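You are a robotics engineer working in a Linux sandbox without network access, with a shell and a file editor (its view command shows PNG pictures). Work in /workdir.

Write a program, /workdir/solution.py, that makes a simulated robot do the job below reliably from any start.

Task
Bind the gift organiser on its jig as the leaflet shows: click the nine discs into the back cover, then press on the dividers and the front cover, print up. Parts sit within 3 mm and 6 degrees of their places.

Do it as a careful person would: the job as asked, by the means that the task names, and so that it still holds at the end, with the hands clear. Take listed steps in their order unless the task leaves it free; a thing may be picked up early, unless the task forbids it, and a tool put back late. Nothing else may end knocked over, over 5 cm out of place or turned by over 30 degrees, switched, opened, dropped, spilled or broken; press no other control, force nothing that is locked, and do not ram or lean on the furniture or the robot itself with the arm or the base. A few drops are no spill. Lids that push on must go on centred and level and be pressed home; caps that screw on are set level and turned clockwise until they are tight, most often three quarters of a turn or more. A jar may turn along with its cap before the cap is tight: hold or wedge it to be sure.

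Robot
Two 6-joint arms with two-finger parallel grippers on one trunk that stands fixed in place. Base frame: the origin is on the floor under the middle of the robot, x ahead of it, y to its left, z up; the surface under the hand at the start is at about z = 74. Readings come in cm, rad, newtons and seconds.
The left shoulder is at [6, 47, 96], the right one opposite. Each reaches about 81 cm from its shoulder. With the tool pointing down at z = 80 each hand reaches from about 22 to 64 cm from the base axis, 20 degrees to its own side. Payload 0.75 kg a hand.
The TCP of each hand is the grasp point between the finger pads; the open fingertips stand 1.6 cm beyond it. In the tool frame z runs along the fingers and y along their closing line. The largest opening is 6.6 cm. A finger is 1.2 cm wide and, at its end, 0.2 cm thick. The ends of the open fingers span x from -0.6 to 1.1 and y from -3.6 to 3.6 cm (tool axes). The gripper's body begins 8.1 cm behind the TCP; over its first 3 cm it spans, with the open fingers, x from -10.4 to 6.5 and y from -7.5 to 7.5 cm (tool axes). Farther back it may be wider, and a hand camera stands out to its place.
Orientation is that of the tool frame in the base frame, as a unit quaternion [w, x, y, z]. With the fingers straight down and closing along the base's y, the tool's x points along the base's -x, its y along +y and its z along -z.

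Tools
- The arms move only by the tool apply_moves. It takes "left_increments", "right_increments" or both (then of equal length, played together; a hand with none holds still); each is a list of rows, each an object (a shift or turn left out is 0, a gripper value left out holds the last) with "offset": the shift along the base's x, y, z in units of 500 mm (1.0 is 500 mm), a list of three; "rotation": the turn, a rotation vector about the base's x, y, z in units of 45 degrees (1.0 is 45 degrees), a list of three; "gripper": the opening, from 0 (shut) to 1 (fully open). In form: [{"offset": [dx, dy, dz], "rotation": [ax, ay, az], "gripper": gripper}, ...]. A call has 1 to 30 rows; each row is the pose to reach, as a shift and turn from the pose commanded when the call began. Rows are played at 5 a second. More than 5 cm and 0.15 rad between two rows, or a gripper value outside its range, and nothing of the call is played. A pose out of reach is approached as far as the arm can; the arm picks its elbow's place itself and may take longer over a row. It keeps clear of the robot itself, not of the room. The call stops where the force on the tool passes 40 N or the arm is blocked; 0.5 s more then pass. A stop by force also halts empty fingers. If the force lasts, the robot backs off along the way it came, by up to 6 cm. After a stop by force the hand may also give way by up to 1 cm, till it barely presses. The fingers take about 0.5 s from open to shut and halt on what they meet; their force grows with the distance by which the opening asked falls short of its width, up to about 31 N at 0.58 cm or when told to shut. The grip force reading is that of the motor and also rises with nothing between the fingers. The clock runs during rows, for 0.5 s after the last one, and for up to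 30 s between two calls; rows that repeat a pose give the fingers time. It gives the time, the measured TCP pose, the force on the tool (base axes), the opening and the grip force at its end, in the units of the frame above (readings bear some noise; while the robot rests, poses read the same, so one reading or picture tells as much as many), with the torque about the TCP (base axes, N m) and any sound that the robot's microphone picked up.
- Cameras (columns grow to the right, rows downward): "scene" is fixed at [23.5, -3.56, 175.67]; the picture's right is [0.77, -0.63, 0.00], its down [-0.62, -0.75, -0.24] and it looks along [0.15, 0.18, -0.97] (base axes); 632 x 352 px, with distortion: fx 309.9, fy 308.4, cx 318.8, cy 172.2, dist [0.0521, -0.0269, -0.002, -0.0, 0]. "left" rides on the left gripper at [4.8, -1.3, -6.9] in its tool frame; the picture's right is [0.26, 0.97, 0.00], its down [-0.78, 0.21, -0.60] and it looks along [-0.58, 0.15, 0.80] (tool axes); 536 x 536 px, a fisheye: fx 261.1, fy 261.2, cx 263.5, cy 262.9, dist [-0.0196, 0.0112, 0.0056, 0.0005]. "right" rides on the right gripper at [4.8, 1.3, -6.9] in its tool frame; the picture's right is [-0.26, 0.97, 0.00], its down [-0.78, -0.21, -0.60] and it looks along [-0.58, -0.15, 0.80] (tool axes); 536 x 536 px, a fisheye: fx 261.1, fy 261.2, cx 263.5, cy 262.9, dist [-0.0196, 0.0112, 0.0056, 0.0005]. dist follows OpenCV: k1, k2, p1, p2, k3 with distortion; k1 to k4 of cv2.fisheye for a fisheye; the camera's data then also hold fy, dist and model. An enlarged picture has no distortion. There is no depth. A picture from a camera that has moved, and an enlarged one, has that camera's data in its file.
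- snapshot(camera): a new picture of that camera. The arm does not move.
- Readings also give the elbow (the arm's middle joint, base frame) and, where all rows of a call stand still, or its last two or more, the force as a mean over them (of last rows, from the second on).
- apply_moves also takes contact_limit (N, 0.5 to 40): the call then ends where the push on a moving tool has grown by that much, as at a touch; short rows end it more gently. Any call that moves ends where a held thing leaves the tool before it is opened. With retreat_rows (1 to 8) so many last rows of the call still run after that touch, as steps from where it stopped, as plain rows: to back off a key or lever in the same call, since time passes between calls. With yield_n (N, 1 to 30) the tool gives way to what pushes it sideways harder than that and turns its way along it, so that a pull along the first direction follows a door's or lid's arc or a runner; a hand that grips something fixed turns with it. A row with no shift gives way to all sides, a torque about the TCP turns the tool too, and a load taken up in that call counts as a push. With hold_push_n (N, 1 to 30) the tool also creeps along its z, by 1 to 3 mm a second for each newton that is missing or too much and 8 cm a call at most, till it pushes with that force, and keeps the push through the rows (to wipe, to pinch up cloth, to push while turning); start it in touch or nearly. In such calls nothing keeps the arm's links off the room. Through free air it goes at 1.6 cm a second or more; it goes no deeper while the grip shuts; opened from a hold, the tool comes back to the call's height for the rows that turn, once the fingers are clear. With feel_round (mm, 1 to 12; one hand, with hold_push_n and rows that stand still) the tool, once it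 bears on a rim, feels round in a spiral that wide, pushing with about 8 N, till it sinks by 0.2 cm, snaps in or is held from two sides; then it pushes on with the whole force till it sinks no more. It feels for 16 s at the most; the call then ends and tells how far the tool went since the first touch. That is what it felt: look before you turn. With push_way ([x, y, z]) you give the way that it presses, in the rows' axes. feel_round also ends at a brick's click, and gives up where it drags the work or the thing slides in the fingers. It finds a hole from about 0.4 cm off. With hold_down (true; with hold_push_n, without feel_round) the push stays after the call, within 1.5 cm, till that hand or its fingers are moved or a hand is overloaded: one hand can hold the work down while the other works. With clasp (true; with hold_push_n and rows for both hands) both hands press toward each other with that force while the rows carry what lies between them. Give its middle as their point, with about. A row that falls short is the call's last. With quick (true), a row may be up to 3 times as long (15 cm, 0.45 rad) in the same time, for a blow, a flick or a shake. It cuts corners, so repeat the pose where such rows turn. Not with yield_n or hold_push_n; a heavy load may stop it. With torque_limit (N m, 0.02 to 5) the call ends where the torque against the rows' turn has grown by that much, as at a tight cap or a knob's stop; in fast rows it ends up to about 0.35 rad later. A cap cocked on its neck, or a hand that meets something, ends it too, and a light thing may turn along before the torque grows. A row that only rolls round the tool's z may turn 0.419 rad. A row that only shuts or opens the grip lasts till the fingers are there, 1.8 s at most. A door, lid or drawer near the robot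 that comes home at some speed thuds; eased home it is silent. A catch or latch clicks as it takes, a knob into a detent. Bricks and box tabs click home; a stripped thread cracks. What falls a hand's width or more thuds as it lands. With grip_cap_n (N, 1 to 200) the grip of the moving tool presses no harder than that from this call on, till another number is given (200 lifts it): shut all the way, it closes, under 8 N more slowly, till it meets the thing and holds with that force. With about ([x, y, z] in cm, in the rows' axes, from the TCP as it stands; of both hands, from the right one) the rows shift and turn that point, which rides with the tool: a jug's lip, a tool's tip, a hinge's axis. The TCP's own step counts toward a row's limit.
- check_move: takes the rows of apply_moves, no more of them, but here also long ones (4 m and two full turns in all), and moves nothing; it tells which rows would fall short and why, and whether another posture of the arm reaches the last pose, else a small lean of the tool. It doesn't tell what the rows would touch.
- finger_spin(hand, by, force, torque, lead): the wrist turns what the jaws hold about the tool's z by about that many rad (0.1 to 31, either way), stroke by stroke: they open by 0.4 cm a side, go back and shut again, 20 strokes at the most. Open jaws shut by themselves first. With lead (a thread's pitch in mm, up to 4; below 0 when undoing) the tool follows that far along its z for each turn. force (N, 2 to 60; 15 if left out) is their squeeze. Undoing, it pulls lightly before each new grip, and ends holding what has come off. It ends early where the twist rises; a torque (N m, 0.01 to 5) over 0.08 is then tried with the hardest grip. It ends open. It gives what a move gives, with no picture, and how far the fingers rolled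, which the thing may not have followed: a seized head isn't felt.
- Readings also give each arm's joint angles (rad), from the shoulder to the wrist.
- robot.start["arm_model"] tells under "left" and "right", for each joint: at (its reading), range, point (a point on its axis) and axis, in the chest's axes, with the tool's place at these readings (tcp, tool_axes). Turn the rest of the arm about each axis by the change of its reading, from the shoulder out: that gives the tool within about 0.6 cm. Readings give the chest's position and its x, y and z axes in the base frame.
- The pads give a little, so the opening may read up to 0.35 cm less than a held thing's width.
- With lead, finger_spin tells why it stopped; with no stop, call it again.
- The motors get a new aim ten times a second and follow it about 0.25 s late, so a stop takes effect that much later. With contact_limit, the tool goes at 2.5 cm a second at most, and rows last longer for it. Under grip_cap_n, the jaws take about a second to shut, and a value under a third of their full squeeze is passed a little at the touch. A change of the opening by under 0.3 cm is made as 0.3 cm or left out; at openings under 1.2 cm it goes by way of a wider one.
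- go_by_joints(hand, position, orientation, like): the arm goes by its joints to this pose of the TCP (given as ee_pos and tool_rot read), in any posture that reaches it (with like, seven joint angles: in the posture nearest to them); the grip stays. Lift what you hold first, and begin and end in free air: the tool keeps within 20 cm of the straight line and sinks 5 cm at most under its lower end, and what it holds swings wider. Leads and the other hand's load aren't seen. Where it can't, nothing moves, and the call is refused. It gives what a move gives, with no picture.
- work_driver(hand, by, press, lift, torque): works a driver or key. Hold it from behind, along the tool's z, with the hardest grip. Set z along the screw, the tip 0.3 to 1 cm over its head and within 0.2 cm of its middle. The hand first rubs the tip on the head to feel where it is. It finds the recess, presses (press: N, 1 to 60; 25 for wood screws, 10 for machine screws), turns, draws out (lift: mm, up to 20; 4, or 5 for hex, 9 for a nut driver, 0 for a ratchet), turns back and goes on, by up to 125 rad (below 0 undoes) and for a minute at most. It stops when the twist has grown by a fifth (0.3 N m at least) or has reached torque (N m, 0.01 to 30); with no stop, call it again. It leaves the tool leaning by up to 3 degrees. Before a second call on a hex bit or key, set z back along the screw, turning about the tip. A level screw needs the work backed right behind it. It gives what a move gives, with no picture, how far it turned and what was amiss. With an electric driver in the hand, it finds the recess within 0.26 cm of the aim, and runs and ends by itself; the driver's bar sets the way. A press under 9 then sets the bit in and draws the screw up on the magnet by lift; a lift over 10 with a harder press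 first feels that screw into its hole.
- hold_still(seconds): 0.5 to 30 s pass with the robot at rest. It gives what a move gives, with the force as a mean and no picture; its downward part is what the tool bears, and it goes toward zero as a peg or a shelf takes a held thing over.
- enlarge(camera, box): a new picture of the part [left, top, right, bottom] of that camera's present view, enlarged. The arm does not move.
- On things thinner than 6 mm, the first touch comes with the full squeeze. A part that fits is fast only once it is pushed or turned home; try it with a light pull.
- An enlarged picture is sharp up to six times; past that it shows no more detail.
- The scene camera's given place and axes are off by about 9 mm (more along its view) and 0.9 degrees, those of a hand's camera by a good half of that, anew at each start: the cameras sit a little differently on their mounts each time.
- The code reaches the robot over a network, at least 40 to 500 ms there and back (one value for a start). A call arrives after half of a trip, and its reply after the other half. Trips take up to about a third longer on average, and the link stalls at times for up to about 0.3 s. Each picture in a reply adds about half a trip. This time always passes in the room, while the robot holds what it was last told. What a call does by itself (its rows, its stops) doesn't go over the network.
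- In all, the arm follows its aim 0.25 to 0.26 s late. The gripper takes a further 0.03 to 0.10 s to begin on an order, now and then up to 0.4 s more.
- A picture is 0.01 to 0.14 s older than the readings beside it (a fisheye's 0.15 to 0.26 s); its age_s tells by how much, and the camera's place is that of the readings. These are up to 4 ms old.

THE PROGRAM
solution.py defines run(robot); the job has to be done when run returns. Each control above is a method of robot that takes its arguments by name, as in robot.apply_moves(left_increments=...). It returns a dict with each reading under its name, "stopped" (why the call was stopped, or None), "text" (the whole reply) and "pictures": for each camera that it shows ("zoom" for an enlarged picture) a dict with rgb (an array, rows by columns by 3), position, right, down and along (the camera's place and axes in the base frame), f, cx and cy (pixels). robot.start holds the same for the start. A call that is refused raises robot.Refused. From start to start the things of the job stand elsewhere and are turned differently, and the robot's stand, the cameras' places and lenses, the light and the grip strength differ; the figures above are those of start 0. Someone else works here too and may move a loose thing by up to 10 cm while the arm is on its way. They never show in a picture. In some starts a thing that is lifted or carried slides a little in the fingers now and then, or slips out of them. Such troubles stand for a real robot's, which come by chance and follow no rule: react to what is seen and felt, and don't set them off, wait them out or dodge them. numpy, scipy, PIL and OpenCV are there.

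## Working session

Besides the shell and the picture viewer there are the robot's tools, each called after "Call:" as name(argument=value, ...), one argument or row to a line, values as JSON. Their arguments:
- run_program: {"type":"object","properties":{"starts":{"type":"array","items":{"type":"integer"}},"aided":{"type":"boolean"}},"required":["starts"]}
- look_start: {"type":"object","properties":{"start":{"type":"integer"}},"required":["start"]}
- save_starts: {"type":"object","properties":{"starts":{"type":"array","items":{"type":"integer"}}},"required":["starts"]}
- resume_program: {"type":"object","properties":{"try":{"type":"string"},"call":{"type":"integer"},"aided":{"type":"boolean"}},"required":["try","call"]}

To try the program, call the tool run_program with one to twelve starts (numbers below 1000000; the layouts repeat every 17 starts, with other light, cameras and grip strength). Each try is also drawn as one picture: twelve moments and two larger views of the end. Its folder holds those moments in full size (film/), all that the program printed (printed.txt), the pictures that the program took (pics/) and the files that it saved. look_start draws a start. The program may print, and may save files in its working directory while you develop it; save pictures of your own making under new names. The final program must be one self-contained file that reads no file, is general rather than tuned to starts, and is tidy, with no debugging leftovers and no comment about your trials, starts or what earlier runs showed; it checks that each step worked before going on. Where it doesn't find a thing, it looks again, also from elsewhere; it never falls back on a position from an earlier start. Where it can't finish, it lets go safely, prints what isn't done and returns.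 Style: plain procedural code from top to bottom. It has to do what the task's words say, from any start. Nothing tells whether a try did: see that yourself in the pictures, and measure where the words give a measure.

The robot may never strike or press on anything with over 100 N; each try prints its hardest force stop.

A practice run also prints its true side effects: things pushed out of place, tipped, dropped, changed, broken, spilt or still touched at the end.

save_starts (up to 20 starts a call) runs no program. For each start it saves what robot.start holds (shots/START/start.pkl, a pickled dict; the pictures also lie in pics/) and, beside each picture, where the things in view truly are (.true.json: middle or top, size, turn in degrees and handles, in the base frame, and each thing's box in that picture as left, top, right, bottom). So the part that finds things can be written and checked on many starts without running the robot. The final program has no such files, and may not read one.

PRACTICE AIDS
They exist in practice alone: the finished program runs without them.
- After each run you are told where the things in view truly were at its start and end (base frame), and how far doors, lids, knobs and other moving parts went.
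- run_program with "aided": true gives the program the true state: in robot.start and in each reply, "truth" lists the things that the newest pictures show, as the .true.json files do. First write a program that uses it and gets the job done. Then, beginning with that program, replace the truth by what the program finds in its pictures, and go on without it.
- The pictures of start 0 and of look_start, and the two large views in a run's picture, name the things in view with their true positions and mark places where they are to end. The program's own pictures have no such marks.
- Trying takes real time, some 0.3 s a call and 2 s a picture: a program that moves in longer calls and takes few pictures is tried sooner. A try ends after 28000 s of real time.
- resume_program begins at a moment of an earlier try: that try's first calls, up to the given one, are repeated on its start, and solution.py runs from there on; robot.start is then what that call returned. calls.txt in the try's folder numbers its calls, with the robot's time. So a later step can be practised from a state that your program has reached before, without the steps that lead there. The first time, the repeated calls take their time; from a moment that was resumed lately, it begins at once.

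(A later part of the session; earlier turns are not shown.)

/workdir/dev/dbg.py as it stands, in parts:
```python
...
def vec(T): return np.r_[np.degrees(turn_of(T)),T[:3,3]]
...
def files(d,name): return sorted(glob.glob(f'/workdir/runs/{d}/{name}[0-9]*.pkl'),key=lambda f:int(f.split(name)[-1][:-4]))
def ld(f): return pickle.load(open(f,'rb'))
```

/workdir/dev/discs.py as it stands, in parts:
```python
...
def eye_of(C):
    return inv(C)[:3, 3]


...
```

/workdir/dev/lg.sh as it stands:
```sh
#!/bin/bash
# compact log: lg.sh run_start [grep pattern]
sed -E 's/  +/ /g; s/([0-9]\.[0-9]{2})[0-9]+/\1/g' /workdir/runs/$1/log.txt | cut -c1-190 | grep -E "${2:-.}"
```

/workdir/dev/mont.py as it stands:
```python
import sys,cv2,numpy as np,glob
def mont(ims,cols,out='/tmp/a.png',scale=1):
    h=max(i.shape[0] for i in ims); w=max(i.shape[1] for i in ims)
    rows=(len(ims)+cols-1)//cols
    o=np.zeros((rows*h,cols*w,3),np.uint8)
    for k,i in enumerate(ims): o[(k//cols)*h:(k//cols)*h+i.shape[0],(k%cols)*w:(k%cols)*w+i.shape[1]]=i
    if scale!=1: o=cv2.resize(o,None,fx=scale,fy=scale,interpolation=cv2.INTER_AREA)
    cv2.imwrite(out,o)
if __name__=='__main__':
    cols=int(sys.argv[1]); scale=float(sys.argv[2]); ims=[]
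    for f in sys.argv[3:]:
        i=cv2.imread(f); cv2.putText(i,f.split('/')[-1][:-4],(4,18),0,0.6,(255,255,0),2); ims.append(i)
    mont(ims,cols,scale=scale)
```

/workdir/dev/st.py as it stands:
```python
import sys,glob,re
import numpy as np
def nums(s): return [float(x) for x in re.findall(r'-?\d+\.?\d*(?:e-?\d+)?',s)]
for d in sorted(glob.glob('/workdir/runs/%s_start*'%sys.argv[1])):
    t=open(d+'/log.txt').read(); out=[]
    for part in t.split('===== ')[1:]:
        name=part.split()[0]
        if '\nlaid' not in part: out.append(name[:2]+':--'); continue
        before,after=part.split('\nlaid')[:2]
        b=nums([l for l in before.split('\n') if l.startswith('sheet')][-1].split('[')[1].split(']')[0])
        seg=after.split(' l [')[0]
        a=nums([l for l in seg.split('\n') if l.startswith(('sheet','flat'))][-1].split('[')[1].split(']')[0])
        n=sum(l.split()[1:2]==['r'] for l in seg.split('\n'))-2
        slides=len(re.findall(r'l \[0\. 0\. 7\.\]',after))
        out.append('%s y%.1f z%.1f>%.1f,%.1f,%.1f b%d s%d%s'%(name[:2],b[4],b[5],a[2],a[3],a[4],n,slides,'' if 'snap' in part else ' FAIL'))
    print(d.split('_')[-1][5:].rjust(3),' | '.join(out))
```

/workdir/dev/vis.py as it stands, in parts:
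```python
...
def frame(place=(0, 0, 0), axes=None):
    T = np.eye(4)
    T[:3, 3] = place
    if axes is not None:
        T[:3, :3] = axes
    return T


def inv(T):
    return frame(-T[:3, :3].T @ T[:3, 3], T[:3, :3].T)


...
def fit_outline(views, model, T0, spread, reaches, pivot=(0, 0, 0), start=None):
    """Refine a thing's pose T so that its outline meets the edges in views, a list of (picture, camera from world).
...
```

```bash
cd /workdir/dev && ls ../runs | tail -5; ./lg.sh 033_start178 | tail -40; cat ../runs/033_start178/printed.txt; python3 st.py '028'; python3 st.py '032'
```

```text
032_start183
032_start184
032_start185
032_start186
033_start178
 806.7 l [ 0. 0. -0.25] 3 p [39.59 0.64 80.39] F [1.8, -1.4, 6.5] w 0.0 23.6 
 812.0 l [-0. 2.6 0. ] 24 {'hold_push_n': 3} p [39.3 1.83 80.29] F [-8.5, 3.8, 9.8] w 0.0 23.6 
 814.0 l [0. 0. 7.] 7 p [38.93 2.98 83.63] F [-2.2, 0.2, -7.0] w 0.0 23.7 
 816.7 l [ 1.89 18.13 17.86] 11 g6.6 p [ 41.55 20.34 102.4 ] F [1.4, -1.6, -6.6] w 6.57 0.2 
watch [-1.03 -2.36 0.22 0.08 -0.04 -0.19] 0.89
sheet floral [-2.59 -0.18 0.33 0.37 -1.57 1.11] 0.82 [-2.59 -0.18 0.33 0.37 -1.12 -0.31]
 820.8 l [ -1.5 -19.69 -17.92] 10 g0.0 p [39.81 1.53 85.63] F [-9.6, 11.2, 2.5] w 0.0 22.8 
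 822.6 l [ 0.22 -0.79 -2.85] 6 p [40.11 0.55 82.94] F [-7.8, 9.1, 4.2] w 0.0 22.8 
 824.1 l [-0.32 0.44 -2.33] 5 p [39.87 0.7 80.85] F [3.7, -2.5, 4.8] w 0.0 23.0 
 825.3 l [ 0. 0. -0.25] 3 p [39.84 0.72 80.43] F [1.2, -1.6, 4.4] w 0.0 23.0 
 826.5 l [ 0. 0. -0.25] 3 p [39.82 0.74 80.37] F [-0.9, 1.7, 6.2] w 0.0 22.4 
 829.4 l [-0.47 1.41 0. ] 12 {'hold_push_n': 12} p [40. 0.4 80.32] F [6.5, -3.7, 16.0] w 0.0 22.9 
 833.0 l [-0.65 1.75 0. ] 15 {'hold_push_n': 12} p [39.74 0.72 80.29] F [9.4, -9.5, 18.8] w 0.0 22.6 
 835.9 l [-0.39 1.43 0. ] 12 {'hold_push_n': 12} p [39.46 1. 80.3 ] F [13.5, -16.4, 21.6] w 0.0 22.2 
 838.5 l [-0.11 1.15 0. ] 10 {'hold_push_n': 12} p [39.33 1.24 80.28] F [16.3, -21.3, 24.0] w 0.0 23.1 
 840.5 l [0. 0. 7.] 7 p [37.79 3.8 80.79] F [9.1, -9.3, -6.6] w 0.0 22.8 
 843.2 l [ 3.27 17.11 21. ] 11 g6.6 p [ 41.44 20.59 102.49] F [0.2, -1.5, -6.4] w 6.54 0.2 
watch [-1.01 -2.41 0.25 0.07 -0.09 -0.16] 0.90
sheet floral [-2.7 -0.06 0.28 0.28 -1.59 1.06] 0.83 [-2.7 -0.06 0.28 0.28 -1.14 -0.36]
 847.1 l [ -1.5 -19.96 -18.01] 10 g0.0 p [39.38 1.09 85.49] F [-9.5, 10.4, 1.1] w 0.0 26.2 
 848.9 l [ 0.66 -0.32 -2.7 ] 6 p [40.02 0.59 82.92] F [-7.5, 6.2, 3.3] w 0.0 26.0 
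 850.5 l [-0.32 0.4 -2.32] 5 p [40.06 0.61 80.99] F [3.5, -2.4, 4.0] w 0.0 25.7 
 851.6 l [ 0. 0. -0.25] 3 p [40.06 0.6 80.72] F [2.5, -1.9, 3.7] w 0.0 26.2 
 852.8 l [ 0. 0. -0.25] 3 p [40.07 0.64 80.4 ] F [1.8, -1.9, 4.2] w 0.0 25.5 
 853.9 l [ 0. 0. -0.25] 3 p [40.08 0.64 80.35] F [-1.5, 1.9, 7.4] w 0.0 26.1 
 856.5 l [-0.36 -1.03 0. ] 10 {'hold_push_n': 3} p [40.07 0.27 80.36] F [-9.2, 12.2, 7.0] w 0.0 26.0 
 858.5 l [-0.35 -0.66 0. ] 7 {'hold_push_n': 3} p [39.84 -0.47 80.4 ] F [-7.3, 12.1, 6.5] w 0.0 25.7 
 860.4 l [0. 0. 7.] 7 p [39.1 -0.35 84.52] F [-1.3, 1.2, -6.9] w 0.0 25.6 
 863.2 l [ 1.84 21.52 16.95] 11 g6.6 p [ 41.38 20.35 102.53] F [0.3, -1.4, -6.8] w 6.6 0.0 
watch [-3.31 -2.64 0.25 -0.06 0.89 -0.33] 0.72
sheet floral [-0.57 0.24 -0.16 -0.4 -2.49 0.94] 0.83 [-0.57 0.24 -0.16 -0.4 -2.04 -0.48]
 867.3 l [ -2.24 -20.61 -18.81] 10 g0.0 p [39.1 0.28 85.01] F [-9.8, 11.3, 1.2] w 0.0 25.6 
 869.0 l [-0.21 -0.24 -3.34] 6 p [38.99 -0.1 82.15] F [1.4, 1.1, 4.6] w 0.0 25.4 
 870.6 l [ 0.22 0.01 -1.96] 5 p [39.04 -0.24 80.38] F [-4.7, 6.0, 7.7] w 0.0 25.4 
 871.8 l [ 0.76 3.98 -0. ] 3 p [39.44 3.17 79.69] F [9.4, -12.8, 3.3] w 0.0 25.8 
 873.7 l [0. 0. 7.] 7 p [39.2 4.23 84.56] F [-0.9, 1.0, -6.8] w 0.0 25.9 
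 876.3 l [ 1.62 16.88 16.93] 10 g6.6 p [ 41.5 20.36 102.49] F [5.0, -2.3, -2.7] w 6.57 0.0 
watch [-3.88 -2.78 0.2 -0.12 1.13 -0.3 ] 0.57
sheet floral [ 2.62 0.23 0.09 0.03 -0.4 1.13] 0.82 [ 2.62 0.23 0.09 0.03 0.05 -0.29]
flat [ 0.21 -0. 0.66 -0.03 0.11 1.21]
[-0.94 -0.82  1.15 -0.12 -2.27  1.05]
-16.5 3 -0.15000000000000002 0.15 0 [-2.52 -0.21  0.39 -0.05 -1.57  1.13] 14
-18.2 3 -0.15000000000000002 0.15 0 [-2.63 -0.12  0.35 -0.04 -1.59  1.09] 14
-16.5 3 -0.15000000000000002 0.15 1.0 [-2.59 -0.18  0.33  0.37 -1.57  1.11] 14
-16.5 12 -0.15000000000000002 0.15 0 [-2.7  -0.06  0.28  0.28 -1.59  1.06] 14
-16.5 3 -2.6 0.15 0 [-0.57  0.24 -0.16 -0.4  -2.49  0.94] 14
-16.5 3 -0.15000000000000002 3 0 [ 0.21 -0.    0.66 -0.03  0.11  1.21] 14
  0 gr y-0.3 z0.6>-0.3,0.0,-0.5 b0 s0 | ye y-0.6 z1.0>-0.3,0.0,-0.5 b0 s0 | pi y-0.5 z1.1>-0.2,0.0,-0.5 b0 s0 | pu y-0.2 z1.2>0.4,-0.0,-0.5 b0 s0 | bl y-0.5 z1.2>0.8,0.0,-0.5 b0 s0 | fl y-0.5 z1.3>-0.1,-0.0,-0.4 b0 s0
  1 gr y-0.3 z0.6>-1.9,0.0,-0.7 b0 s1 | ye y-0.7 z0.7>-0.7,0.0,-0.5 b0 s0 | pi y-0.2 z1.2>-0.5,0.0,-0.5 b0 s0 | pu y-0.3 z0.8>-0.5,0.0,-0.5 b0 s0 | bl y-0.5 z1.3>-0.4,-0.0,-0.5 b0 s0 | fl y-0.6 z1.3>0.2,0.0,-0.5 b0 s0
 10 
 11 gr y-0.3 z1.2>-0.2,0.0,-0.5 b0 s0 | ye y-0.3 z1.1>-0.3,-0.0,-0.5 b0 s0 | pi y-0.5 z0.9>-0.1,0.0,-0.4 b0 s0 | pu y-0.3 z0.9>-0.4,0.0,-0.4 b0 s0 | bl y-0.4 z1.4>-0.9,0.4,-1.6 b1 s9 FAIL
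 12 gr y-0.5 z1.1>-1.6,-0.1,-0.7 b0 s1 | ye y-0.4 z0.7>-0.6,-0.0,-0.5 b0 s0 | pi y-0.4 z1.1>-0.5,-0.0,-0.5 b0 s0 | pu y-0.2 z0.8>-0.3,-0.0,-0.5 b0 s0 | bl y-0.5 z1.3>-1.4,0.1,-1.7 b1 s4 | fl:--
  2 gr y-0.6 z1.0>-0.8,0.1,-0.5 b0 s1 | ye y-0.5 z0.8>-0.4,0.0,-0.5 b0 s0 | pi y-0.6 z1.0>0.2,0.1,-0.5 b0 s0 | pu y-0.4 z0.8>-0.1,0.1,-0.5 b0 s0 | bl y-0.5 z1.4>0.2,0.1,-0.4 b0 s0 | fl y-0.6 z1.3>0.2,-0.0,-0.4 b0 s0
 20 gr y-0.6 z1.1>-0.5,0.0,-0.5 b0 s0 | ye y-0.7 z0.8>-0.2,0.0,-0.5 b0 s0 | pi y-0.5 z1.0>-0.0,0.0,-0.5 b0 s0 | pu y-0.5 z1.1>-0.5,-0.0,-0.5 b0 s0 | bl y-0.5 z1.3>-0.3,0.0,-1.6 b1 s9 FAIL
  4 
  5 gr y-0.3 z0.7>-1.7,-0.1,-0.8 b0 s3 | ye y-0.6 z0.9>-0.1,-0.0,-0.5 b0 s0 | pi y-0.4 z1.0>-0.3,0.0,-0.5 b0 s0 | pu y-0.5 z1.1>0.0,0.0,-0.5 b0 s0 | bl y-0.3 z1.1>-0.1,-0.0,-0.5 b0 s0 | fl y-0.4 z1.5>0.1,-0.1,-0.5 b0 s0
  6 gr y-0.6 z0.8>-0.1,-0.0,-0.5 b0 s0 | ye y-0.4 z1.2>0.1,-0.0,-0.5 b0 s0 | pi y-0.5 z1.0>-0.3,-0.1,-0.5 b0 s0 | pu y-0.3 z1.2>0.2,-0.1,-0.4 b0 s0 | bl y-0.6 z1.0>0.3,-0.0,-0.4 b0 s0 | fl y-0.4 z1.6>0.4,-0.0,-0.4 b0 s1
  7 gr y-0.4 z1.1>-1.5,-0.1,-0.7 b0 s1 | ye y-0.4 z1.1>0.2,0.0,-0.5 b0 s0 | pi y-0.3 z1.0>-0.2,0.0,-0.4 b0 s0 | pu y-0.2 z1.0>-0.2,-0.0,-0.5 b0 s0 | bl y-0.5 z1.3>0.2,-0.0,-0.4 b0 s0 | fl y-0.2 z1.6>0.7,-0.1,-0.4 b0 s0
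  9 gr:--
172 gr y-0.5 z0.9>-0.2,0.0,-0.4 b1 s0 | ye y-0.5 z1.1>-1.2,0.1,-0.5 b0 s1 | pi y-0.4 z1.0>0.0,-0.0,-0.5 b1 s0 | pu y-0.3 z1.1>0.3,0.1,-0.5 b0 s0 | bl y-0.2 z1.2>0.1,-0.0,-0.5 b0 s0 | fl y-0.7 z1.4>0.8,0.0,-3.0 b1 s9 FAIL
173 gr y-0.6 z0.9>-2.1,0.0,-0.8 b0 s1 | ye y-0.6 z1.0>-0.2,0.0,-0.4 b1 s0 | pi y-0.7 z0.8>-0.0,0.0,-0.5 b0 s0 | pu y-0.6 z0.9>-0.0,0.0,-0.5 b0 s0 | bl y-0.3 z1.3>-0.4,0.1,-0.5 b0 s0 | fl y-0.5 z1.6>-0.2,0.0,-0.4 b0 s0
174 gr y-0.2 z1.1>-1.6,-0.0,-0.7 b0 s1 | ye y-0.4 z1.2>-0.5,-0.0,-0.5 b0 s0 | pi y-0.8 z0.8>-0.6,0.0,-0.5 b0 s0 | pu y-0.6 z0.8>-0.5,0.0,-0.5 b0 s0 | bl y-0.4 z1.4>0.2,0.0,-0.4 b0 s0 | fl y-0.4 z1.6>0.1,-0.0,-0.4 b0 s0
178 gr y-0.4 z1.2>-1.2,-0.0,-0.7 b0 s1 | ye y-0.4 z1.2>-0.3,0.0,-0.5 b0 s0 | pi y-0.5 z1.1>0.0,-0.0,-0.5 b0 s0 | pu y-0.2 z1.0>0.2,0.0,-0.5 b0 s0 | bl y-0.6 z1.1>-0.1,-0.0,-0.5 b0 s0 | fl y-0.5 z1.5>1.0,-0.1,-2.3 b0 s9 FAIL
179 gr y-0.4 z1.1>0.5,0.0,-0.5 b0 s0 | ye y-0.4 z1.1>-0.0,-0.0,-0.6 b0 s0 | pi y-0.5 z1.2>-0.5,0.0,-0.5 b0 s0 | pu y-0.5 z0.6>-0.3,0.0,-0.5 b0 s0 | bl y-0.7 z0.9>0.3,-0.0,-0.5 b0 s0 | fl y-0.4 z1.5>0.3,0.0,-1.2 b0 s1
180 gr y-0.4 z1.2>-2.6,0.0,-0.8 b0 s1 | ye y-0.5 z1.0>0.1,0.0,-0.5 b0 s0 | pi y-0.4 z1.1>-0.0,0.0,-0.5 b0 s0 | pu y-0.4 z0.8>11.4,-0.4,-5.5 b0 s6 | bl y-0.5 z1.2>0.1,-0.0,-0.5 b0 s0 | fl y-0.7 z1.6>0.5,-0.1,-1.4 b0 s1
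181 gr y-0.5 z1.1>-1.3,-0.0,-0.8 b0 s1 | ye y-0.5 z1.1>-0.1,-0.0,-0.5 b0 s0 | pi y-0.5 z0.9>-0.2,-0.0,-0.5 b0 s0 | pu y-0.2 z1.2>-0.7,-0.0,-0.5 b0 s0 | bl y-0.5 z1.2>-0.2,0.0,-0.5 b0 s0 | fl y-0.5 z1.1>0.5,-0.1,-1.4 b0 s1
182 gr y-0.5 z1.1>-1.3,0.1,-0.7 b1 s1 | ye y-0.4 z1.2>-0.2,-0.0,-0.5 b0 s0 | pi y-0.5 z1.0>-0.2,-0.0,-0.6 b0 s0 | pu y-0.3 z0.9>-0.0,-0.0,-0.5 b0 s0 | bl y-0.6 z1.0>-0.3,-0.0,-0.5 b0 s0 | fl y-0.4 z0.9>0.1,-0.0,-0.5 b0 s0
183 gr y-0.4 z0.8>-1.8,-0.1,-0.8 b0 s2 | ye y-0.5 z1.2>0.3,-0.1,-0.5 b0 s0 | pi y-0.7 z0.7>-0.3,-0.1,-0.5 b0 s0 | pu y-0.6 z0.8>0.1,-0.0,-0.5 b0 s0 | bl y-0.6 z1.0>2.1,-0.7,-6.1 b0 s2 | fl y-0.5 z1.3>0.5,-0.3,-2.5 b0 s9 FAIL
184 gr y-0.4 z1.1>-1.2,0.0,-0.7 b0 s1 | ye y-0.7 z0.9>-0.7,0.0,-0.4 b0 s0 | pi y-0.4 z1.0>0.7,-0.1,-0.5 b0 s0 | pu y-0.2 z0.8>0.2,0.0,-0.5 b0 s0 | bl y-0.5 z1.3>0.3,0.1,-0.4 b0 s0 | fl y-0.6 z1.1>0.1,-0.1,-0.5 b0 s0
185 gr y-0.5 z1.1>-1.2,-0.1,-0.8 b0 s1 | ye y-0.6 z0.8>0.2,-0.0,-0.4 b0 s0 | pi y-0.4 z1.0>-0.2,-0.0,-0.5 b0 s0 | pu y-0.3 z0.6>0.3,0.0,-0.6 b0 s0 | bl y-0.5 z1.3>-0.3,-0.0,-0.5 b0 s0 | fl y-0.5 z1.3>1.0,-0.3,-3.4 b0 s9 FAIL
186 gr y-0.4 z1.1>0.1,0.1,-0.5 b1 s0 | ye y-0.6 z1.1>-0.7,0.0,-0.6 b0 s1 | pi y-0.5 z0.9>-0.3,0.0,-0.5 b0 s0 | pu y-0.2 z1.2>-0.1,-0.0,-0.5 b0 s0 | bl y-0.5 z1.2>-0.0,0.1,-0.5 b0 s0 | fl y-0.5 z1.2>0.7,-0.1,-2.4 b0 s9 FAIL
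```

```bash
cd /workdir/dev && cat > tw.py <<'EOF'
from dbg import *
import sys
from multiprocessing import Pool
def one(d):
    prev=np.eye(4); out=[]
    for f in files(d,'watch'):
        pic,CT,model,on,C=ld(f)
        T=inv(C)@CT; piv=eye_of(C)
        T2,on2=fit_outline([(pic,C)],model,np.eye(4),[5,5,5,.5,.5,.5],[4,3,2,2],piv,prev)
        v=lambda T:vec(frame(-piv)@T@frame(piv))
        if abs(on.mean()-on2.mean())>0.04 or on.mean()<0.7: out.append('%s %s %.2f | %s %.2f'%(f.split('/')[-1],v(T).round(1),on.mean(),v(T2).round(1),on2.mean()))
        prev=T if on.mean()>=on2.mean() else T2
    return d+' n=%d\n'%len(files(d,'watch'))+'\n'.join(out)
if __name__=='__main__':
    ds=[d.split('/')[-1] for d in sorted(glob.glob('/workdir/runs/03[23]_start*'))]
    with Pool(6) as p:
        for o in p.map(one,ds): print(o)
EOF
nproc; time python3 tw.py | cut -c1-150 | head -90
```

```text
2multiprocessing.pool.RemoteTraceback: 
"""
Traceback (most recent call last):
  File "/workdir/dev/tw.py", line 8, in one
    T=inv(C)@CT; piv=eye_of(C)
                     ^^^^^^
NameError: name 'eye_of' is not defined
"""

The above exception was the direct cause of the following exception:

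Traceback (most recent call last):
  File "/workdir/dev/tw.py", line 17, in <module>
    for o in p.map(one,ds): print(o)
             ~~~~~^^^^^^^^
NameError: name 'eye_of' is not defined

real	0m0.500s
user	0m0.568s
sys	0m0.113s
```

```bash
cd /workdir/dev && echo "def eye_of(C): return inv(C)[:3,3]" >> dbg.py && sed -i 's/Pool(6)/Pool(2)/' tw.py && time python3 tw.py > tw.out; grep -c . tw.out; cut -c1-150 tw.out | awk '/_start/{print;n=0;next} n++<4' | head -70
```

```text
23
032_start172 n=16
watch0.pkl [-1.5 -2.7 -0.6  0.2 -0.2  0.5] 0.87 | [ 0.6 -1.4 -1.9 -0.2  0.6  0.2] 0.24
032_start173 n=7

032_start174 n=7
watch0.pkl [-1.4 -2.7 -0.2 -0.2 -0.1 -0.3] 0.90 | [-1.1 -1.2 -2.1 -0.2 -0.  -0.1] 0.35
032_start178 n=16
watch0.pkl [-0.7 -2.5  0.2 -0.2 -0.1 -0.3] 0.88 | [-0.6 -2.2  0.  -1.  -0.2 -0.3] 0.44
032_start179 n=7

032_start180 n=14
watch0.pkl [ 2.4  0.7  0.7  0.  -0.2  0.4] 0.87 | [ 0.5  0.6  0.6 -0.   0.3  0.1] 0.48
032_start181 n=8
watch0.pkl [-0.4  1.8 -0.9  0.2 -0.1 -0.1] 0.86 | [-0.3  1.3 -0.6  0.6 -0.2 -0.1] 0.45
032_start182 n=7

032_start183 n=19

032_start184 n=9

032_start185 n=16
watch0.pkl [ 0.1 -2.4  1.7 -0.4  0.  -0.5] 0.89 | [ 0.5 -2.4  1.7 -0.7 -0.2 -0.3] 0.43
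032_start186 n=16
watch0.pkl [-0.4 -2.   0.1  0.1 -0.   0.3] 0.88 | [-0.9 -1.5 -0.2 -0.9  0.2 -0.1] 0.44
033_start178 n=7
watch0.pkl [-2.8 -1.7 -0.   0.3  0.8 -0.7] 0.79 | [-0.2 -1.4 -0.1 -0.3 -0.4 -0.2] 0.40
watch5.pkl [-3.3 -2.6  0.3 -0.3  1.1 -0.8] 0.72 | [-0.5 -2.6  0.3 -0.3 -0.2 -0.2] 0.80
watch6.pkl [-3.9 -2.8  0.2 -0.3  1.4 -0.8] 0.57 | [-0.8 -2.5  0.2 -0.2 -0.1 -0.2] 0.82
real	0m2.343s
user	0m2.789s
sys	0m0.592s
```

```bash
cd /workdir/dev && cat st4.py; python3 st4.py '032' | cut -c1-220 | head -60
```

```text
import sys,glob,re
import numpy as np
def nums(s): return [float(x) for x in re.findall(r'-?\d+\.?\d*(?:e-?\d+)?',s)]
ends=[];snapF=[]
for d in sorted(glob.glob('/workdir/runs/%s_start*'%sys.argv[1])):
    t=open(d+'/log.txt').read().split('===== ')[0]; out=[]
    for part in t.split('=== DISC ')[1:]:
        k=part.split()[0]; L=part.split('\n')
        ats=[i for i,l in enumerate(L) if l.startswith('at ')]
        for n,i in enumerate(ats):
            seg=L[i:(ats[n+1] if n+1<len(ats) else None)]
            hov=[l for l in L[:i] if l.startswith('hover')][-1]
            F=nums(L[i-1].split('F [')[1].split(']')[0])[2]
            e=[nums(l)[2] for l in seg if l.startswith('end')]
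            sn=[nums(l.split('F [')[1].split(']')[0])[2] for l in L[i-2:i]+seg if 'snap' in l]
            if sn: ends+=e; snapF+=sn
            if not sn or n or (e and e[0]>.3): out.append('%s:hov%s at%s F%.0f end%s %s'%(k,nums(hov),nums(L[i]),F,e,'snap%.0f'%sn[0] if sn else 'MISS'))
    print(d.split('_')[-1][5:].rjust(3),*out,sep='\n    ')
print(np.percentile(ends,[0,5,50,95,100]),np.percentile(snapF,[0,5,50,95,100]),len(ends))
172
173
    6:hov[-0.03, -0.0, 1.04] at[0.09, -0.13, 0.84] F9 end[0.79] MISS
    6:hov[-0.02, -0.0, 1.73] at[0.03, -0.05, 0.55] F3 end[-0.17] snap11
174
178
    8:hov[-0.03, 0.06, 1.03] at[-0.12, 0.11, 0.68] F11 end[] MISS
    8:hov[0.05, -0.02, 1.12] at[-0.02, -0.1, 0.59] F6 end[-0.37] snap9
179
    3:hov[0.03, 0.02, 1.33] at[0.1, -0.02, 0.82] F18 end[] MISS
    3:hov[-0.01, 0.03, 1.67] at[0.0, 0.03, 0.39] F4 end[-0.11] snap17
180
    0:hov[-0.07, 0.01, 1.41] at[0.04, -0.16, 0.79] F14 end[] MISS
    0:hov[-0.01, 0.05, 1.43] at[0.05, 0.0, 0.35] F5 end[-0.1] snap17
    6:hov[-0.01, -0.01, 1.29] at[0.05, -0.0, 0.67] F11 end[] MISS
    6:hov[0.02, -0.05, 1.6] at[-0.03, 0.04, 0.49] F5 end[-0.25] snap13
    7:hov[0.06, -0.07, 1.35] at[0.11, -0.04, 0.73] F13 end[] MISS
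    7:hov[-0.02, 0.05, 1.32] at[-0.05, 0.05, 0.35] F4 end[-0.19] snap10
181
    3:hov[-0.05, 0.06, 1.43] at[-0.13, -0.02, 0.78] F17 end[] MISS
    3:hov[-0.04, -0.12, 1.59] at[0.05, -0.15, 0.68] F11 end[] MISS
    3:hov[0.04, 0.09, 1.51] at[0.02, 0.02, 0.53] F4 end[-0.23] snap13
182
    5:hov[-0.0, -0.01, 1.37] at[-0.11, 0.15, 0.75] F11 end[] MISS
    5:hov[0.05, -0.09, 1.09] at[0.02, -0.05, 0.52] F4 end[-0.27] snap13
183
    2:hov[-0.01, -0.02, 1.59] at[0.1, -0.02, 1.02] F23 end[] MISS
    2:hov[0.01, 0.01, 1.55] at[-0.01, -0.01, 0.42] F4 end[0.09] snap8
    7:hov[-0.03, -0.1, 1.51] at[-0.0, -0.04, 0.91] F15 end[] MISS
    7:hov[-0.05, 0.01, 1.61] at[-0.05, -0.0, 0.46] F4 end[-0.01] snap11
184
    8:hov[0.02, -0.02, 1.02] at[0.17, -0.1, 0.9] F7 end[0.84] MISS
    8:hov[-0.02, 0.09, 1.31] at[-0.01, 0.01, 0.35] F3 end[-0.02] snap10
185
186
    0:hov[-0.01, -0.04, 1.69] at[0.08, 0.04, 0.73] F18 end[] MISS
    0:hov[-0.01, 0.01, 1.35] at[0.04, 0.09, 0.47] F6 end[-0.15] snap10
    2:hov[-0.0, 0.06, 1.41] at[0.1, -0.08, 0.71] F10 end[] MISS
    2:hov[-0.03, 0.06, 1.6] at[0.05, 0.03, 0.43] F5 end[-0.2] snap14
    7:hov[-0.01, -0.11, 1.6] at[0.07, -0.01, 0.63] F11 end[] MISS
    7:hov[0.07, 0.05, 1.57] at[-0.04, 0.17, 0.29] F4 end[-0.25] snap8
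[-0.37   -0.2965 -0.16    0.0725  0.26  ] [ 7.5    8.335 12.55  18.63  22.   ] 108
```

```bash
cd /workdir/dev && ./lg.sh 032_start184 | awk '/===== green/{p=1} /===== yellow/{p=0} p' | cut -c1-170 | head -75
```

```text
===== green 435.1
 437.8 l [-8.94 3.35 17.53] 9 g6.6 p [ 46.89 25.25 102.65] F [15.1, -4.9, 1.4] w 6.56 0.1 stops so far: 1, the hardest at 40 N
watch [-0.93 -1.45 -1.03 0.19 -0.06 0.26] 0.90
sheet None [-90.96 3.43 -3.7 0.2 -29.48 -1.36] 0.85 [-1. -1.47 -0.23 0.06 -0.01 0.13]
sheet None [-90.97 3.4 -3.69 0.2 -29.48 -1.36] 0.85 [-1.01 -0.02 -0.22 -0. -0.01 0. ]
sheet None [-90.97 3.4 -3.68 0.2 -29.48 -1.36] 0.85 [-1.01 0. -0.22 -0. -0.01 -0. ]
likeness
 [[0. 0.7 0.12 0.39 0. 0.03]
 [0. 0.05 0.09 0.61 0.35 0.06]
 [0.39 0. 0.02 0.23 0.61 0.04]
 [0.43 0. 0.46 0.1 0.14 0.07]
 [0.13 0. 0.67 0.09 0.01 0.24]
 [0.01 0. 0.26 0.01 0. 0.45]]
 445.8 r [-1.52 27.81 -9.91] 11 g6.6 p [ 30.14 -10.47 100.67] F [-2.4, -13.3, -1.9] w 6.6 0.0 stops so far: 1, the hardest at 40 N
 447.4 r [ 0.5 0.33 -3.34] 4 p [30.72 -9.73 97.88] F [-1.1, -0.4, 4.4] w 6.6 0.1 stops so far: 1, the hardest at 40 N
glance [-0.02 0.01 0.03 0. -0.01 0. ]
sheet yellow [-91.02 3.46 -3.67 0.17 -29.45 -1.38] 0.86 [-1.06 0.03 -0.18 -0.03 0.01 0.03]
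corner [-0.08 0.23 1.28 -0.16 0.76 0.02] 0.66 lean -0.01 0.73
 453.0 r [-0.16 -4.7 0.2 ] 4 g1.5 p [ 30.45 -14.36 96.84] F [3.0, 13.5, -1.3] w 1.48 0.1 stops so far: 1, the hardest at 40 N
 455.1 r [ 1.51 -0.1 -2.95] 6 p [ 31.91 -14.44 95.29] F [-0.4, 1.8, 6.2] w 1.48 0.1 stops so far: 1, the hardest at 40 N
stage [-0.27 0.03 0.33 -0.04 0.04 -0.1 ]
 457.1 r [ 1.76 -0.19 -1.9 ] 5 p [ 33.72 -14.72 93.23] F [-2.0, -0.3, 3.9] w 1.48 0.2 stops so far: 1, the hardest at 40 N
stage [ 0.5 -0.01 -0.22 0.07 -0.08 0.15]
 458.7 r [ 1.19 -0.02 -1.14] 4 p [ 34.92 -14.64 92.09] F [-0.7, 2.5, 5.3] w 1.48 0.1 stops so far: 1, the hardest at 40 N
stage [-0.12 -0.08 0.39 -0. 0.1 -0. ]
 460.4 r [ 0.82 -0.16 -0.86] 4 p [ 35.72 -14.82 91.67] F [-5.0, -3.0, 10.7] w 1.43 0.0 stops so far: 1, the hardest at 40 N
stage [-0.34 -0.35 -0.13 -0.3 -0.02 -0.34]
glance [-0.01 0.01 0.04 0. -0.01 0.01]
sheet yellow [-91.05 3.49 -3.7 0.19 -29.44 -1.37] 0.86 [-1.09 0.04 -0.18 0.01 -0. 0.02]
 463.1 r [0. 0. 0.] 2 g0.0 p [ 35.78 -14.81 91.49] F [-3.8, 0.1, 7.0] w 0.03 28.6 stops so far: 1, the hardest at 40 N
 464.7 r [0.13 0.3 4.18] 4 p [ 35.69 -14.96 93.47] F [0.8, -0.3, -8.8] w 0.03 28.7 stops so far: 1, the hardest at 40 N
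 467.0 r [ 0.05 0.15 23.75] 7 p [ 36.04 -14.43 106.45] F [-2.2, -1.6, -1.1] w 0.0 21.6 stops so far: 1, the hardest at 40 N | stopped in row 4 (right hand): the held thin
lifted [ 0.6 0.5 -0.03 7.25 0.42 7.97]
 469.0 r [-0.39 -0.46 11.65] 6 g1.5 p [ 35.92 -14.63 117.59] F [-1.4, -5.3, -8.0] w 1.5 0.1 stops so far: 1, the hardest at 40 N
 470.7 l [-0.88 0.45 -0.84] 4 g6.6 p [ 46. 25.71 101.66] F [12.9, -3.8, 2.1] w 6.56 0.0 stops so far: 1, the hardest at 40 N
watch [-0.95 -1.5 -0.89 0.1 -0.1 0.28] 0.89
sheet yellow [-90.79 3.43 -3.59 0.21 -29.44 -1.29] 0.91 [-0.84 -0.11 -0.13 0.02 -0.08 -0.04]
 474.6 r [ -6.16 -4.46 -17.69] 8 g6.6 p [ 29.56 -19.46 100.28] F [5.0, 12.6, 1.0] w 6.6 0.1 stops so far: 1, the hardest at 40 N
 476.2 r [ 0.35 0.66 -4.47] 4 p [ 29.77 -18.92 96.88] F [1.5, 1.8, 5.2] w 6.6 0.1 stops so far: 1, the hardest at 40 N
glance [ 0.03 -0.01 0.03 0.02 0.02 -0.01]
sheet yellow [-90.8 3.53 -3.66 0.16 -29.43 -1.24] 0.91 [-0.85 0.11 -0.12 -0.04 -0.13 0.01]
corner [ 0.83 0. 0.3 -0.1 -0. -0.28] 0.35 lean 0.05 0.26
 481.9 r [ 0.1 0.2 11.45] 5 p [ 30. -18.4 106.52] F [-0.1, 0.6, -8.2] w 6.6 0.0 stops so far: 1, the hardest at 40 N
 483.5 l [ 0.16 -0.07 0.23] 4 g6.6 p [ 45.92 25.9 101.61] F [-2.9, 1.7, -6.2] w 6.56 0.0 stops so far: 1, the hardest at 40 N
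watch [-1.15 -1.35 -1.01 0.19 0.01 0.27] 0.79
sheet yellow [-90.56 3.18 -3.63 0.26 -29.46 -1.36] 0.92 [-0.59 -0.24 -0.31 0.07 -0. -0.06]
 487.1 r [-1.38 10.5 -7.11] 6 g6.6 p [ 28.54 -8.48 100.47] F [-2.2, -12.8, -2.9] w 6.6 0.1 stops so far: 1, the hardest at 40 N
 488.8 r [ 0.01 -0.05 -3.19] 4 p [28.61 -8.22 97.8 ] F [0.0, 2.7, 4.0] w 6.6 0.0 stops so far: 1, the hardest at 40 N
glance [-0.04 0.01 0.05 0.01 -0.03 0.02]
sheet yellow [-90.54 3.18 -3.62 0.22 -29.47 -1.43] 0.90 [-0.57 -0.01 -0.31 -0.04 0.07 -0.01]
corner [ 0.97 0.61 0.4 0. -0.3 0.01] 0.51 lean 0.06 0.5
 494.2 r [ 2.09 -6.4 0.64] 4 g1.5 p [ 30.6 -14.37 97.3 ] F [4.1, 13.5, -0.6] w 1.51 0.1 stops so far: 1, the hardest at 40 N
 496.3 r [ 1.46 -0.23 -3.09] 6 p [ 31.97 -14.72 95.48] F [0.1, 3.0, 4.3] w 1.51 0.1 stops so far: 1, the hardest at 40 N
stage [-0.56 0.05 0.19 0.08 -0.09 -0.01]
 498.4 r [ 1.89 0.23 -1.47] 6 p [ 33.71 -14.8 93.5 ] F [-5.0, -11.5, -0.4] w 1.51 0.0 stops so far: 1, the hardest at 40 N
stage [ 0.37 0.21 -0.29 0.17 -0.04 0.13]
 500.2 r [ 1.15 -0.34 -1.39] 5 p [ 35. -14.95 92.37] F [-1.8, -1.2, 4.3] w 1.51 0.1 stops so far: 1, the hardest at 40 N
stage [ 0.27 0.33 -0.25 0. -0.1 0.04]
 501.9 r [ 0.81 0.06 -0.82] 4 p [ 35.83 -14.98 91.62] F [-5.5, -6.7, 4.9] w 1.5 0.1 stops so far: 1, the hardest at 40 N
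stage [ 0.12 -0.13 0.05 -0.09 -0.06 -0.05]
glance [-0. -0.02 0.04 0.02 -0. 0. ]
sheet yellow [-90.58 3.43 -3.74 0.21 -29.46 -1.43] 0.89 [-0.63 0.23 -0.22 0.01 0.06 0.01]
 504.3 r [0. 0. 0.] 2 g0.0 p [ 35.85 -14.89 91.61] F [-3.1, -0.4, 5.6] w 0.03 30.3 stops so far: 1, the hardest at 40 N
 505.9 r [0.13 0.33 4.63] 4 p [ 35.99 -14.81 94.21] F [1.9, -1.0, -9.0] w 0.03 29.5 stops so far: 1, the hardest at 40 N
 508.2 r [-0.18 -0.11 23.32] 7 p [ 35.89 -14.49 119.01] F [-6.1, -12.4, -10.8] w 0.03 29.8 stops so far: 1, the hardest at 40 N
lifted [-1.57 -0.8 1.47 -1.05 0.45 -1.04]
 510.3 r [ 0.35 15.41 -0.97] 6 p [ 36.47 0.68 117.77] F [-6.1, -15.8, -9.2] w 0.03 30.3 stops so far: 1, the hardest at 40 N
 513.3 r [ -0.19 12.8 -20.81] 10 p [36.31 13.27 96.89] F [-7.0, -22.4, -1.2] w 0.03 29.6 stops so far: 1, the hardest at 40 N
glance [-0.01 0.01 0.05 0.01 -0.01 0.01]
sheet green [-58.86 1.44 -1.02 -2.8 -0.85 6.03] 0.82 [-0.86 1.67 -0.18 -2.84 0.64 -0.36]
 516.8 r [ 2.92 -0.17 -2.44] 7 p [38.89 13.46 94.45] F [-5.2, -12.9, 1.1] w 0.03 30.3 stops so far: 1, the hardest at 40 N
glance [-0. 0.01 0.05 0.01 0. 0.01]
sheet green [-57.96 -0.08 0.05 -0.3 -0.3 3.76] 0.83 [-0.08 -0.48 -0.29 -0.03 0.04 -0.06]
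 519.5 r [ 0.3 -0.13 -0.55] 4 p [39.21 13.41 94.31] F [1.5, 4.1, 4.4] w 0.03 29.7 stops so far: 1, the hardest at 40 N
glance [-0. 0.02 0.05 -0. 0. 0.01]
```

```bash
cd /workdir/dev && ./lg.sh 028_start9 | awk '/===== green/{p=1} p' | grep -v '^glance\|^ *\[' | cut -c1-260 | sed -n 5,32p; grep -h "held thing" ../runs/0[23]*/log.txt | cut -c1-330; grep -l "held thing" ../runs/0[23]*/log.txt; cat st2.py
```

```text
likeness
 358.1 r [ -7.54 22.15 -10.91] 10 g6.6 p [ 24.24 -16.32 100.89] F [0.6, -3.2, 1.2] w 6.58 0.1 
 359.5 r [ 0.41 0. -3.62] 4 p [ 24.55 -16.25 97.58] F [-0.8, 2.7, 5.3] w 6.58 0.1 
sheet yellow [-91.19 -1.84 1.79 -1.26 -28.77 -1.3 ] 0.93 [-1.21 -0.01 -0. -0.02 -0.07 0.02]
corner [ 1.33 -0.87 0.52 -0.38 0.28 0.88] 0.58 lean 0.09 0.64
 364.5 r [ 0.26 -3.71 0.52] 4 g1.5 p [ 24.9 -19.84 97.4 ] F [0.9, 12.0, 0.5] w 1.54 0.1 
 366.3 r [ 1.32 0.09 -2.88] 6 p [ 26.2 -19.86 95.25] F [-1.4, 0.8, 5.7] w 1.54 0.1 
stage [ 0.42 -0.35 -0.74 0.22 -0.07 0.2 ]
 367.9 r [ 1.76 0.2 -1.49] 5 p [ 28. -19.68 93.83] F [-0.7, 2.3, 4.8] w 1.54 0.1 
stage [-0. 0.24 0.07 -0.08 -0.02 -0.02]
 369.4 r [ 1.22 0.12 -1.35] 4 p [ 29.19 -19.55 92.42] F [-1.3, 1.1, 5.3] w 1.54 0.0 
stage [ 0.06 0.35 -0.08 0.06 0.01 0.02]
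 370.8 r [ 0.88 0.11 -0.75] 4 p [ 30.13 -19.38 91.87] F [-2.9, -1.4, 10.0] w 1.47 0.0 
stage [-0.25 -0.63 0.02 -0.23 0.11 -0.12]
sheet yellow [-90.85 -1.64 1.69 -1.21 -28.7 -1.29] 0.94 [-0.86 0.18 0.05 0.07 -0.08 0.02]
 372.7 r [0. 0. 0.] 2 g0.0 p [ 30.16 -19.45 91.74] F [-1.1, -0.2, 8.6] w 0.03 29.2 
 374.1 r [0. 0.3 4.13] 4 p [ 30. -19.48 94.24] F [1.3, -0.9, -8.3] w 0.03 28.8 
 375.9 r [ 0.05 -0.01 18.88] 6 p [ 30.29 -18.79 113.12] F [0.0, 0.1, -7.9] w 0.03 28.9 
lifted [-0.24 -0.01 -0.21 -0.18 0.69 0.21]
 378.5 r [ 0.88 14.94 -3.19] 7 p [ 31.05 -4.49 110.58] F [-0.1, -2.1, -1.7] w 0.0 22.7 stopped in row 7 (right hand): the held thing left the tool; the commanded pose is now the measured one
 380.9 r [ -0.04 13.96 -13.71] 9 p [31.11 8.99 96.91] F [-4.0, -16.5, -0.7] w 0.0 23.4 
 T green budget divider [38.0, -15.4, 89.0] 93.0 113 [80.2, 97.7]
 382.5 r [ 0. -0.1 10.69] 4 p [ 31.21 9.58 105.13] F [0.5, -2.2, -7.0] w 0.0 23.0 
 384.8 r [ -1.77 -23.16 4.11] 8 g6.6 p [ 29.38 -13.6 111.53] F [3.4, 11.8, 4.6] w 6.58 0.0 
 T green budget divider [38.0, -15.4, 89.0] 93.0 113 [80.2, 97.7]
 386.3 l [-0.74 0.21 -0.84] 4 g6.6 p [ 40.89 20.62 101.37] F [13.0, -4.9, 2.1] w 6.61 0.0 
watch [ 0.43 0.5 0.69 0.03 -0.01 -0.08] 0.89
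sheet green [-2.07 0.73 -0.61 0.11 -1.45 0.65] 0.58 [-2.07 0.73 -0.61 0.11 -1. 0.23]
   378.5 r [ 0.88 14.94 -3.19] 7   p [ 31.05  -4.49 110.58] F [-0.1, -2.1, -1.7] w 0.0 22.7 stopped in row 7 (right hand): the held thing left the tool; the commanded pose is now the measured one
   467.0 r [ 0.05  0.15 23.75] 7   p [ 36.04 -14.43 106.45] F [-2.2, -1.6, -1.1] w 0.0 21.6 stops so far: 1, the hardest at 40 N | stopped in row 4 (right hand): the held thing left the tool; the commanded pose is now the measured one
../runs/028_start9/log.txt
../runs/032_start184/log.txt
import sys,glob,re
import numpy as np
np.set_printoptions(precision=2,suppress=True,linewidth=200)
def nums(s): return np.array([float(x) for x in re.findall(r'-?\d+\.?\d*(?:e-?\d+)?',s)])
for d in sorted(glob.glob('/workdir/runs/%s_start*'%sys.argv[1])):
    t=open(d+'/log.txt').read(); out=[]
    for part in t.split('===== ')[0].split('=== DISC ')[1:]:
        h=[nums(l)[4:6] for l in part.split('\n') if l.startswith('held')]
        if h: out.append('%.1f,%.1f'%tuple(h[0])+('>%.1f,%.1f'%tuple(h[-1]) if np.abs(h[0]-h[-1]).max()>.25 else ''))
        else: out.append('--')
    o2=[]
    for part in t.split('===== ')[1:]:
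        if '\nlifted' not in part: continue
        seg=part.split('\nlifted')[1].split('\nlaid')[0]
        r=[nums(l.split('[')[2]) for l in seg.split('\n') if l.startswith('sheet')]
        for i,x in enumerate(r):
            if (i and (np.abs(x[:3]).max()>1.5 or np.abs(x[3:]).max()>.4)) or np.abs(x[:3]).max()>3 or np.abs(x[3:]).max()>1.5: o2.append('%s%d %s'%(part[:2],i,x))
    print(d.split('_')[-1][5:].rjust(3),' '.join(out),*o2,sep='\n      ')
```

```bash
cd /workdir/dev && ./lg.sh 028_start10 | awk '/=== DISC 8/{p=1} p' | cut -c1-200 | head -50
```

```text
=== DISC 8 343.8
 346.4 l [ 1.99 21.8 -0.95] 9 g2.2 p [49.31 43.8 83.44] F [14.2, -1.2, -1.9] w 2.26 0.0 
holder [ 1.8 -0.09 -5.39 41.66 39.93 75.4 ] 0.67 0.66 0.96
 348.9 l [-0.61 0.6 -3.71] 6 p [49.16 44.41 81.38] F [4.8, -0.8, 5.0] w 2.26 0.1 
 350.6 l [-0.06 -0.16 -1.58] 4 p [49.08 44.43 79.8 ] F [2.7, 1.0, 5.6] w 2.26 0.1 
holder [ 1.74 -0.02 -5.45 41.63 39.77 75.34] 0.50 0.56 0.91
 352.5 l [-0.01 -0.27 0.01] 3 p [49.01 44.19 79.69] F [1.0, 0.5, 4.5] w 2.26 0.1 
 354.1 l [ 0.11 -0.03 -1.16] 4 p [48.79 44.06 78.37] F [-6.4, 0.8, 3.4] w 2.26 0.1 
 355.8 l [ 0.1 0.01 -0.64] 4 p [49.26 44.08 77.89] F [3.8, 0.7, 5.0] w 2.26 0.0 
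 357.2 l [-0.22 0.07 -0.01] 3 p [49.15 44.06 77.8 ] F [1.3, 0.1, 2.7] w 2.26 0.0 
grasp [-0.28 0.17 0.48 -0.06 0.07 0.04]
 358.7 l [0. 0. 0.] 2 g0.0 p [49.11 44.06 77.79] F [-0.5, -0.7, 3.7] w 0.55 31.1 
 360.5 l [0.83 0.04 4.17] 5 p [49.02 44.13 80.07] F [-2.2, -1.2, -9.3] w 0.55 31.1 
 361.7 l [0.06 0.05 3.76] 2 p [49.33 44.2 83.89] F [-1.3, -0.7, -8.3] w 0.55 31.0 
 364.4 l [ -0.3 -21.83 -1.41] 9 p [49.23 22.81 83.9 ] F [-14.6, 8.9, -0.7] w 0.55 31.1 
 366.2 l [ 0.26 -0.54 -1.35] 5 p [49.42 22.42 82.44] F [-12.4, 8.4, 3.2] w 0.55 31.1 
 367.8 l [-0.28 0.08 -1.06] 4 p [49.48 22.12 81.89] F [0.5, 0.2, 4.7] w 0.55 30.7 
jig [ 0.57 0.01 -0.69 39.27 22.68 76.56] 0.31 76
jig [ 1.06 0.29 -0.71 39.28 22.69 76.62] 0.33 79
 370.6 l [ 0.63 -0.38 6.97] 4 p [49.67 21.91 86.43] F [-2.6, 1.0, -8.9] w 0.55 31.7 
 372.6 l [-10.64 -2.4 2.84] 6 p [39.35 19.35 90.39] F [12.7, -9.4, -0.4] w 0.55 30.9 
jig [-1.04 0.23 0.06 39.16 22.55 76.68] 0.81 204
 => [39.22 22.79 76.74] skew [ 2.73 1.19 -0.45]
 375.4 l [10.16 3.25 -7.44] 6 p [49.25 22.6 83.89] F [-14.2, 7.8, 1.4] w 0.55 30.9 
 377.0 l [-0.1 0.17 -1.42] 4 p [49.51 22.55 82.98] F [1.5, -0.6, 5.1] w 0.55 30.8 
 378.4 l [-0.14 0.09 -1.14] 3 p [49.45 22.62 81.8 ] F [3.2, -1.8, 4.3] w 0.55 30.8 
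jig [ 0.71 -0.54 0.02 39.33 22.64 76.47] 0.39 94
 => [39.28 22.58 76.56] skew [ 2.01 1.72 -0.5 ]
held [-0. -0.01 -0.03 0.04 -0.11 0.21] 0.75
hover [0.04 0.07 3.04]
 380.8 l [-0.03 -0.04 -1.45] 5 p [49.55 22.64 80.37] F [4.4, -2.8, 3.5] w 0.55 30.3 
 382.3 l [-0.2 -0.07 -0. ] 3 p [49.33 22.54 80.28] F [1.8, -0.9, 3.8] w 0.55 31.2 
 383.7 l [ 0.15 -0.01 0. ] 3 p [49.31 22.56 80.24] F [-2.0, 0.7, 2.6] w 0.55 30.7 
 385.2 l [ 0.08 -0.01 0. ] 3 p [49.41 22.52 80.19] F [4.6, -1.9, 3.3] w 0.55 31.2 
jig [ 1.16 0. -0.03 39.25 22.57 76.55] 0.32 75
jig [ 1.19 0.04 -0.03 39.26 22.56 76.56] 0.31 73
 387.9 l [ 0.6 -0.37 6.88] 4 p [49.46 22.53 84.77] F [-1.8, 2.1, -8.6] w 0.55 31.1 
 390.0 l [-10.4 -2.84 4.52] 6 p [39.6 19.43 90.22] F [12.8, -9.5, -2.3] w 0.55 30.9 
jig [-0.76 0.5 -0.06 39.11 22.64 76.71] 0.81 204
 => [39.22 22.82 76.75] skew [ 2.77 1.23 -0.42]
 392.9 l [ 9.94 3.17 -7.26] 6 p [49.31 22.66 84.28] F [-14.7, 8.6, 0.4] w 0.55 31.2 
 394.8 l [-0.11 0.19 -1.8 ] 5 p [49.59 22.61 82.86] F [2.0, -2.9, 4.9] w 0.55 30.7 
 396.4 l [-0.25 -0.02 -1.01] 4 p [49.35 22.78 81.72] F [3.6, -1.3, 5.3] w 0.55 31.3 
jig [ 0.99 -0.36 0.06 39.33 22.64 76.49] 0.40 94
 => [39.29 22.56 76.56] skew [ 1.79 1.58 -0.5 ]
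held [ 0. -0.01 -0.01 0.01 -0.08 0.08] 0.74
hover [-0.09 0.29 2.85]
 398.8 l [ 0.41 -0.43 -0.98] 5 p [49.37 22.56 80.28] F [-8.9, 6.1, 3.1] w 0.55 30.7 
 400.2 l [ 0.04 -0.09 0. ] 3 p [49.41 22.44 80.23] F [-10.0, 6.1, 1.7] w 0.55 30.8 
jig [ 0.91 -0.17 -0.04 39.27 22.53 76.54] 0.32 75
```

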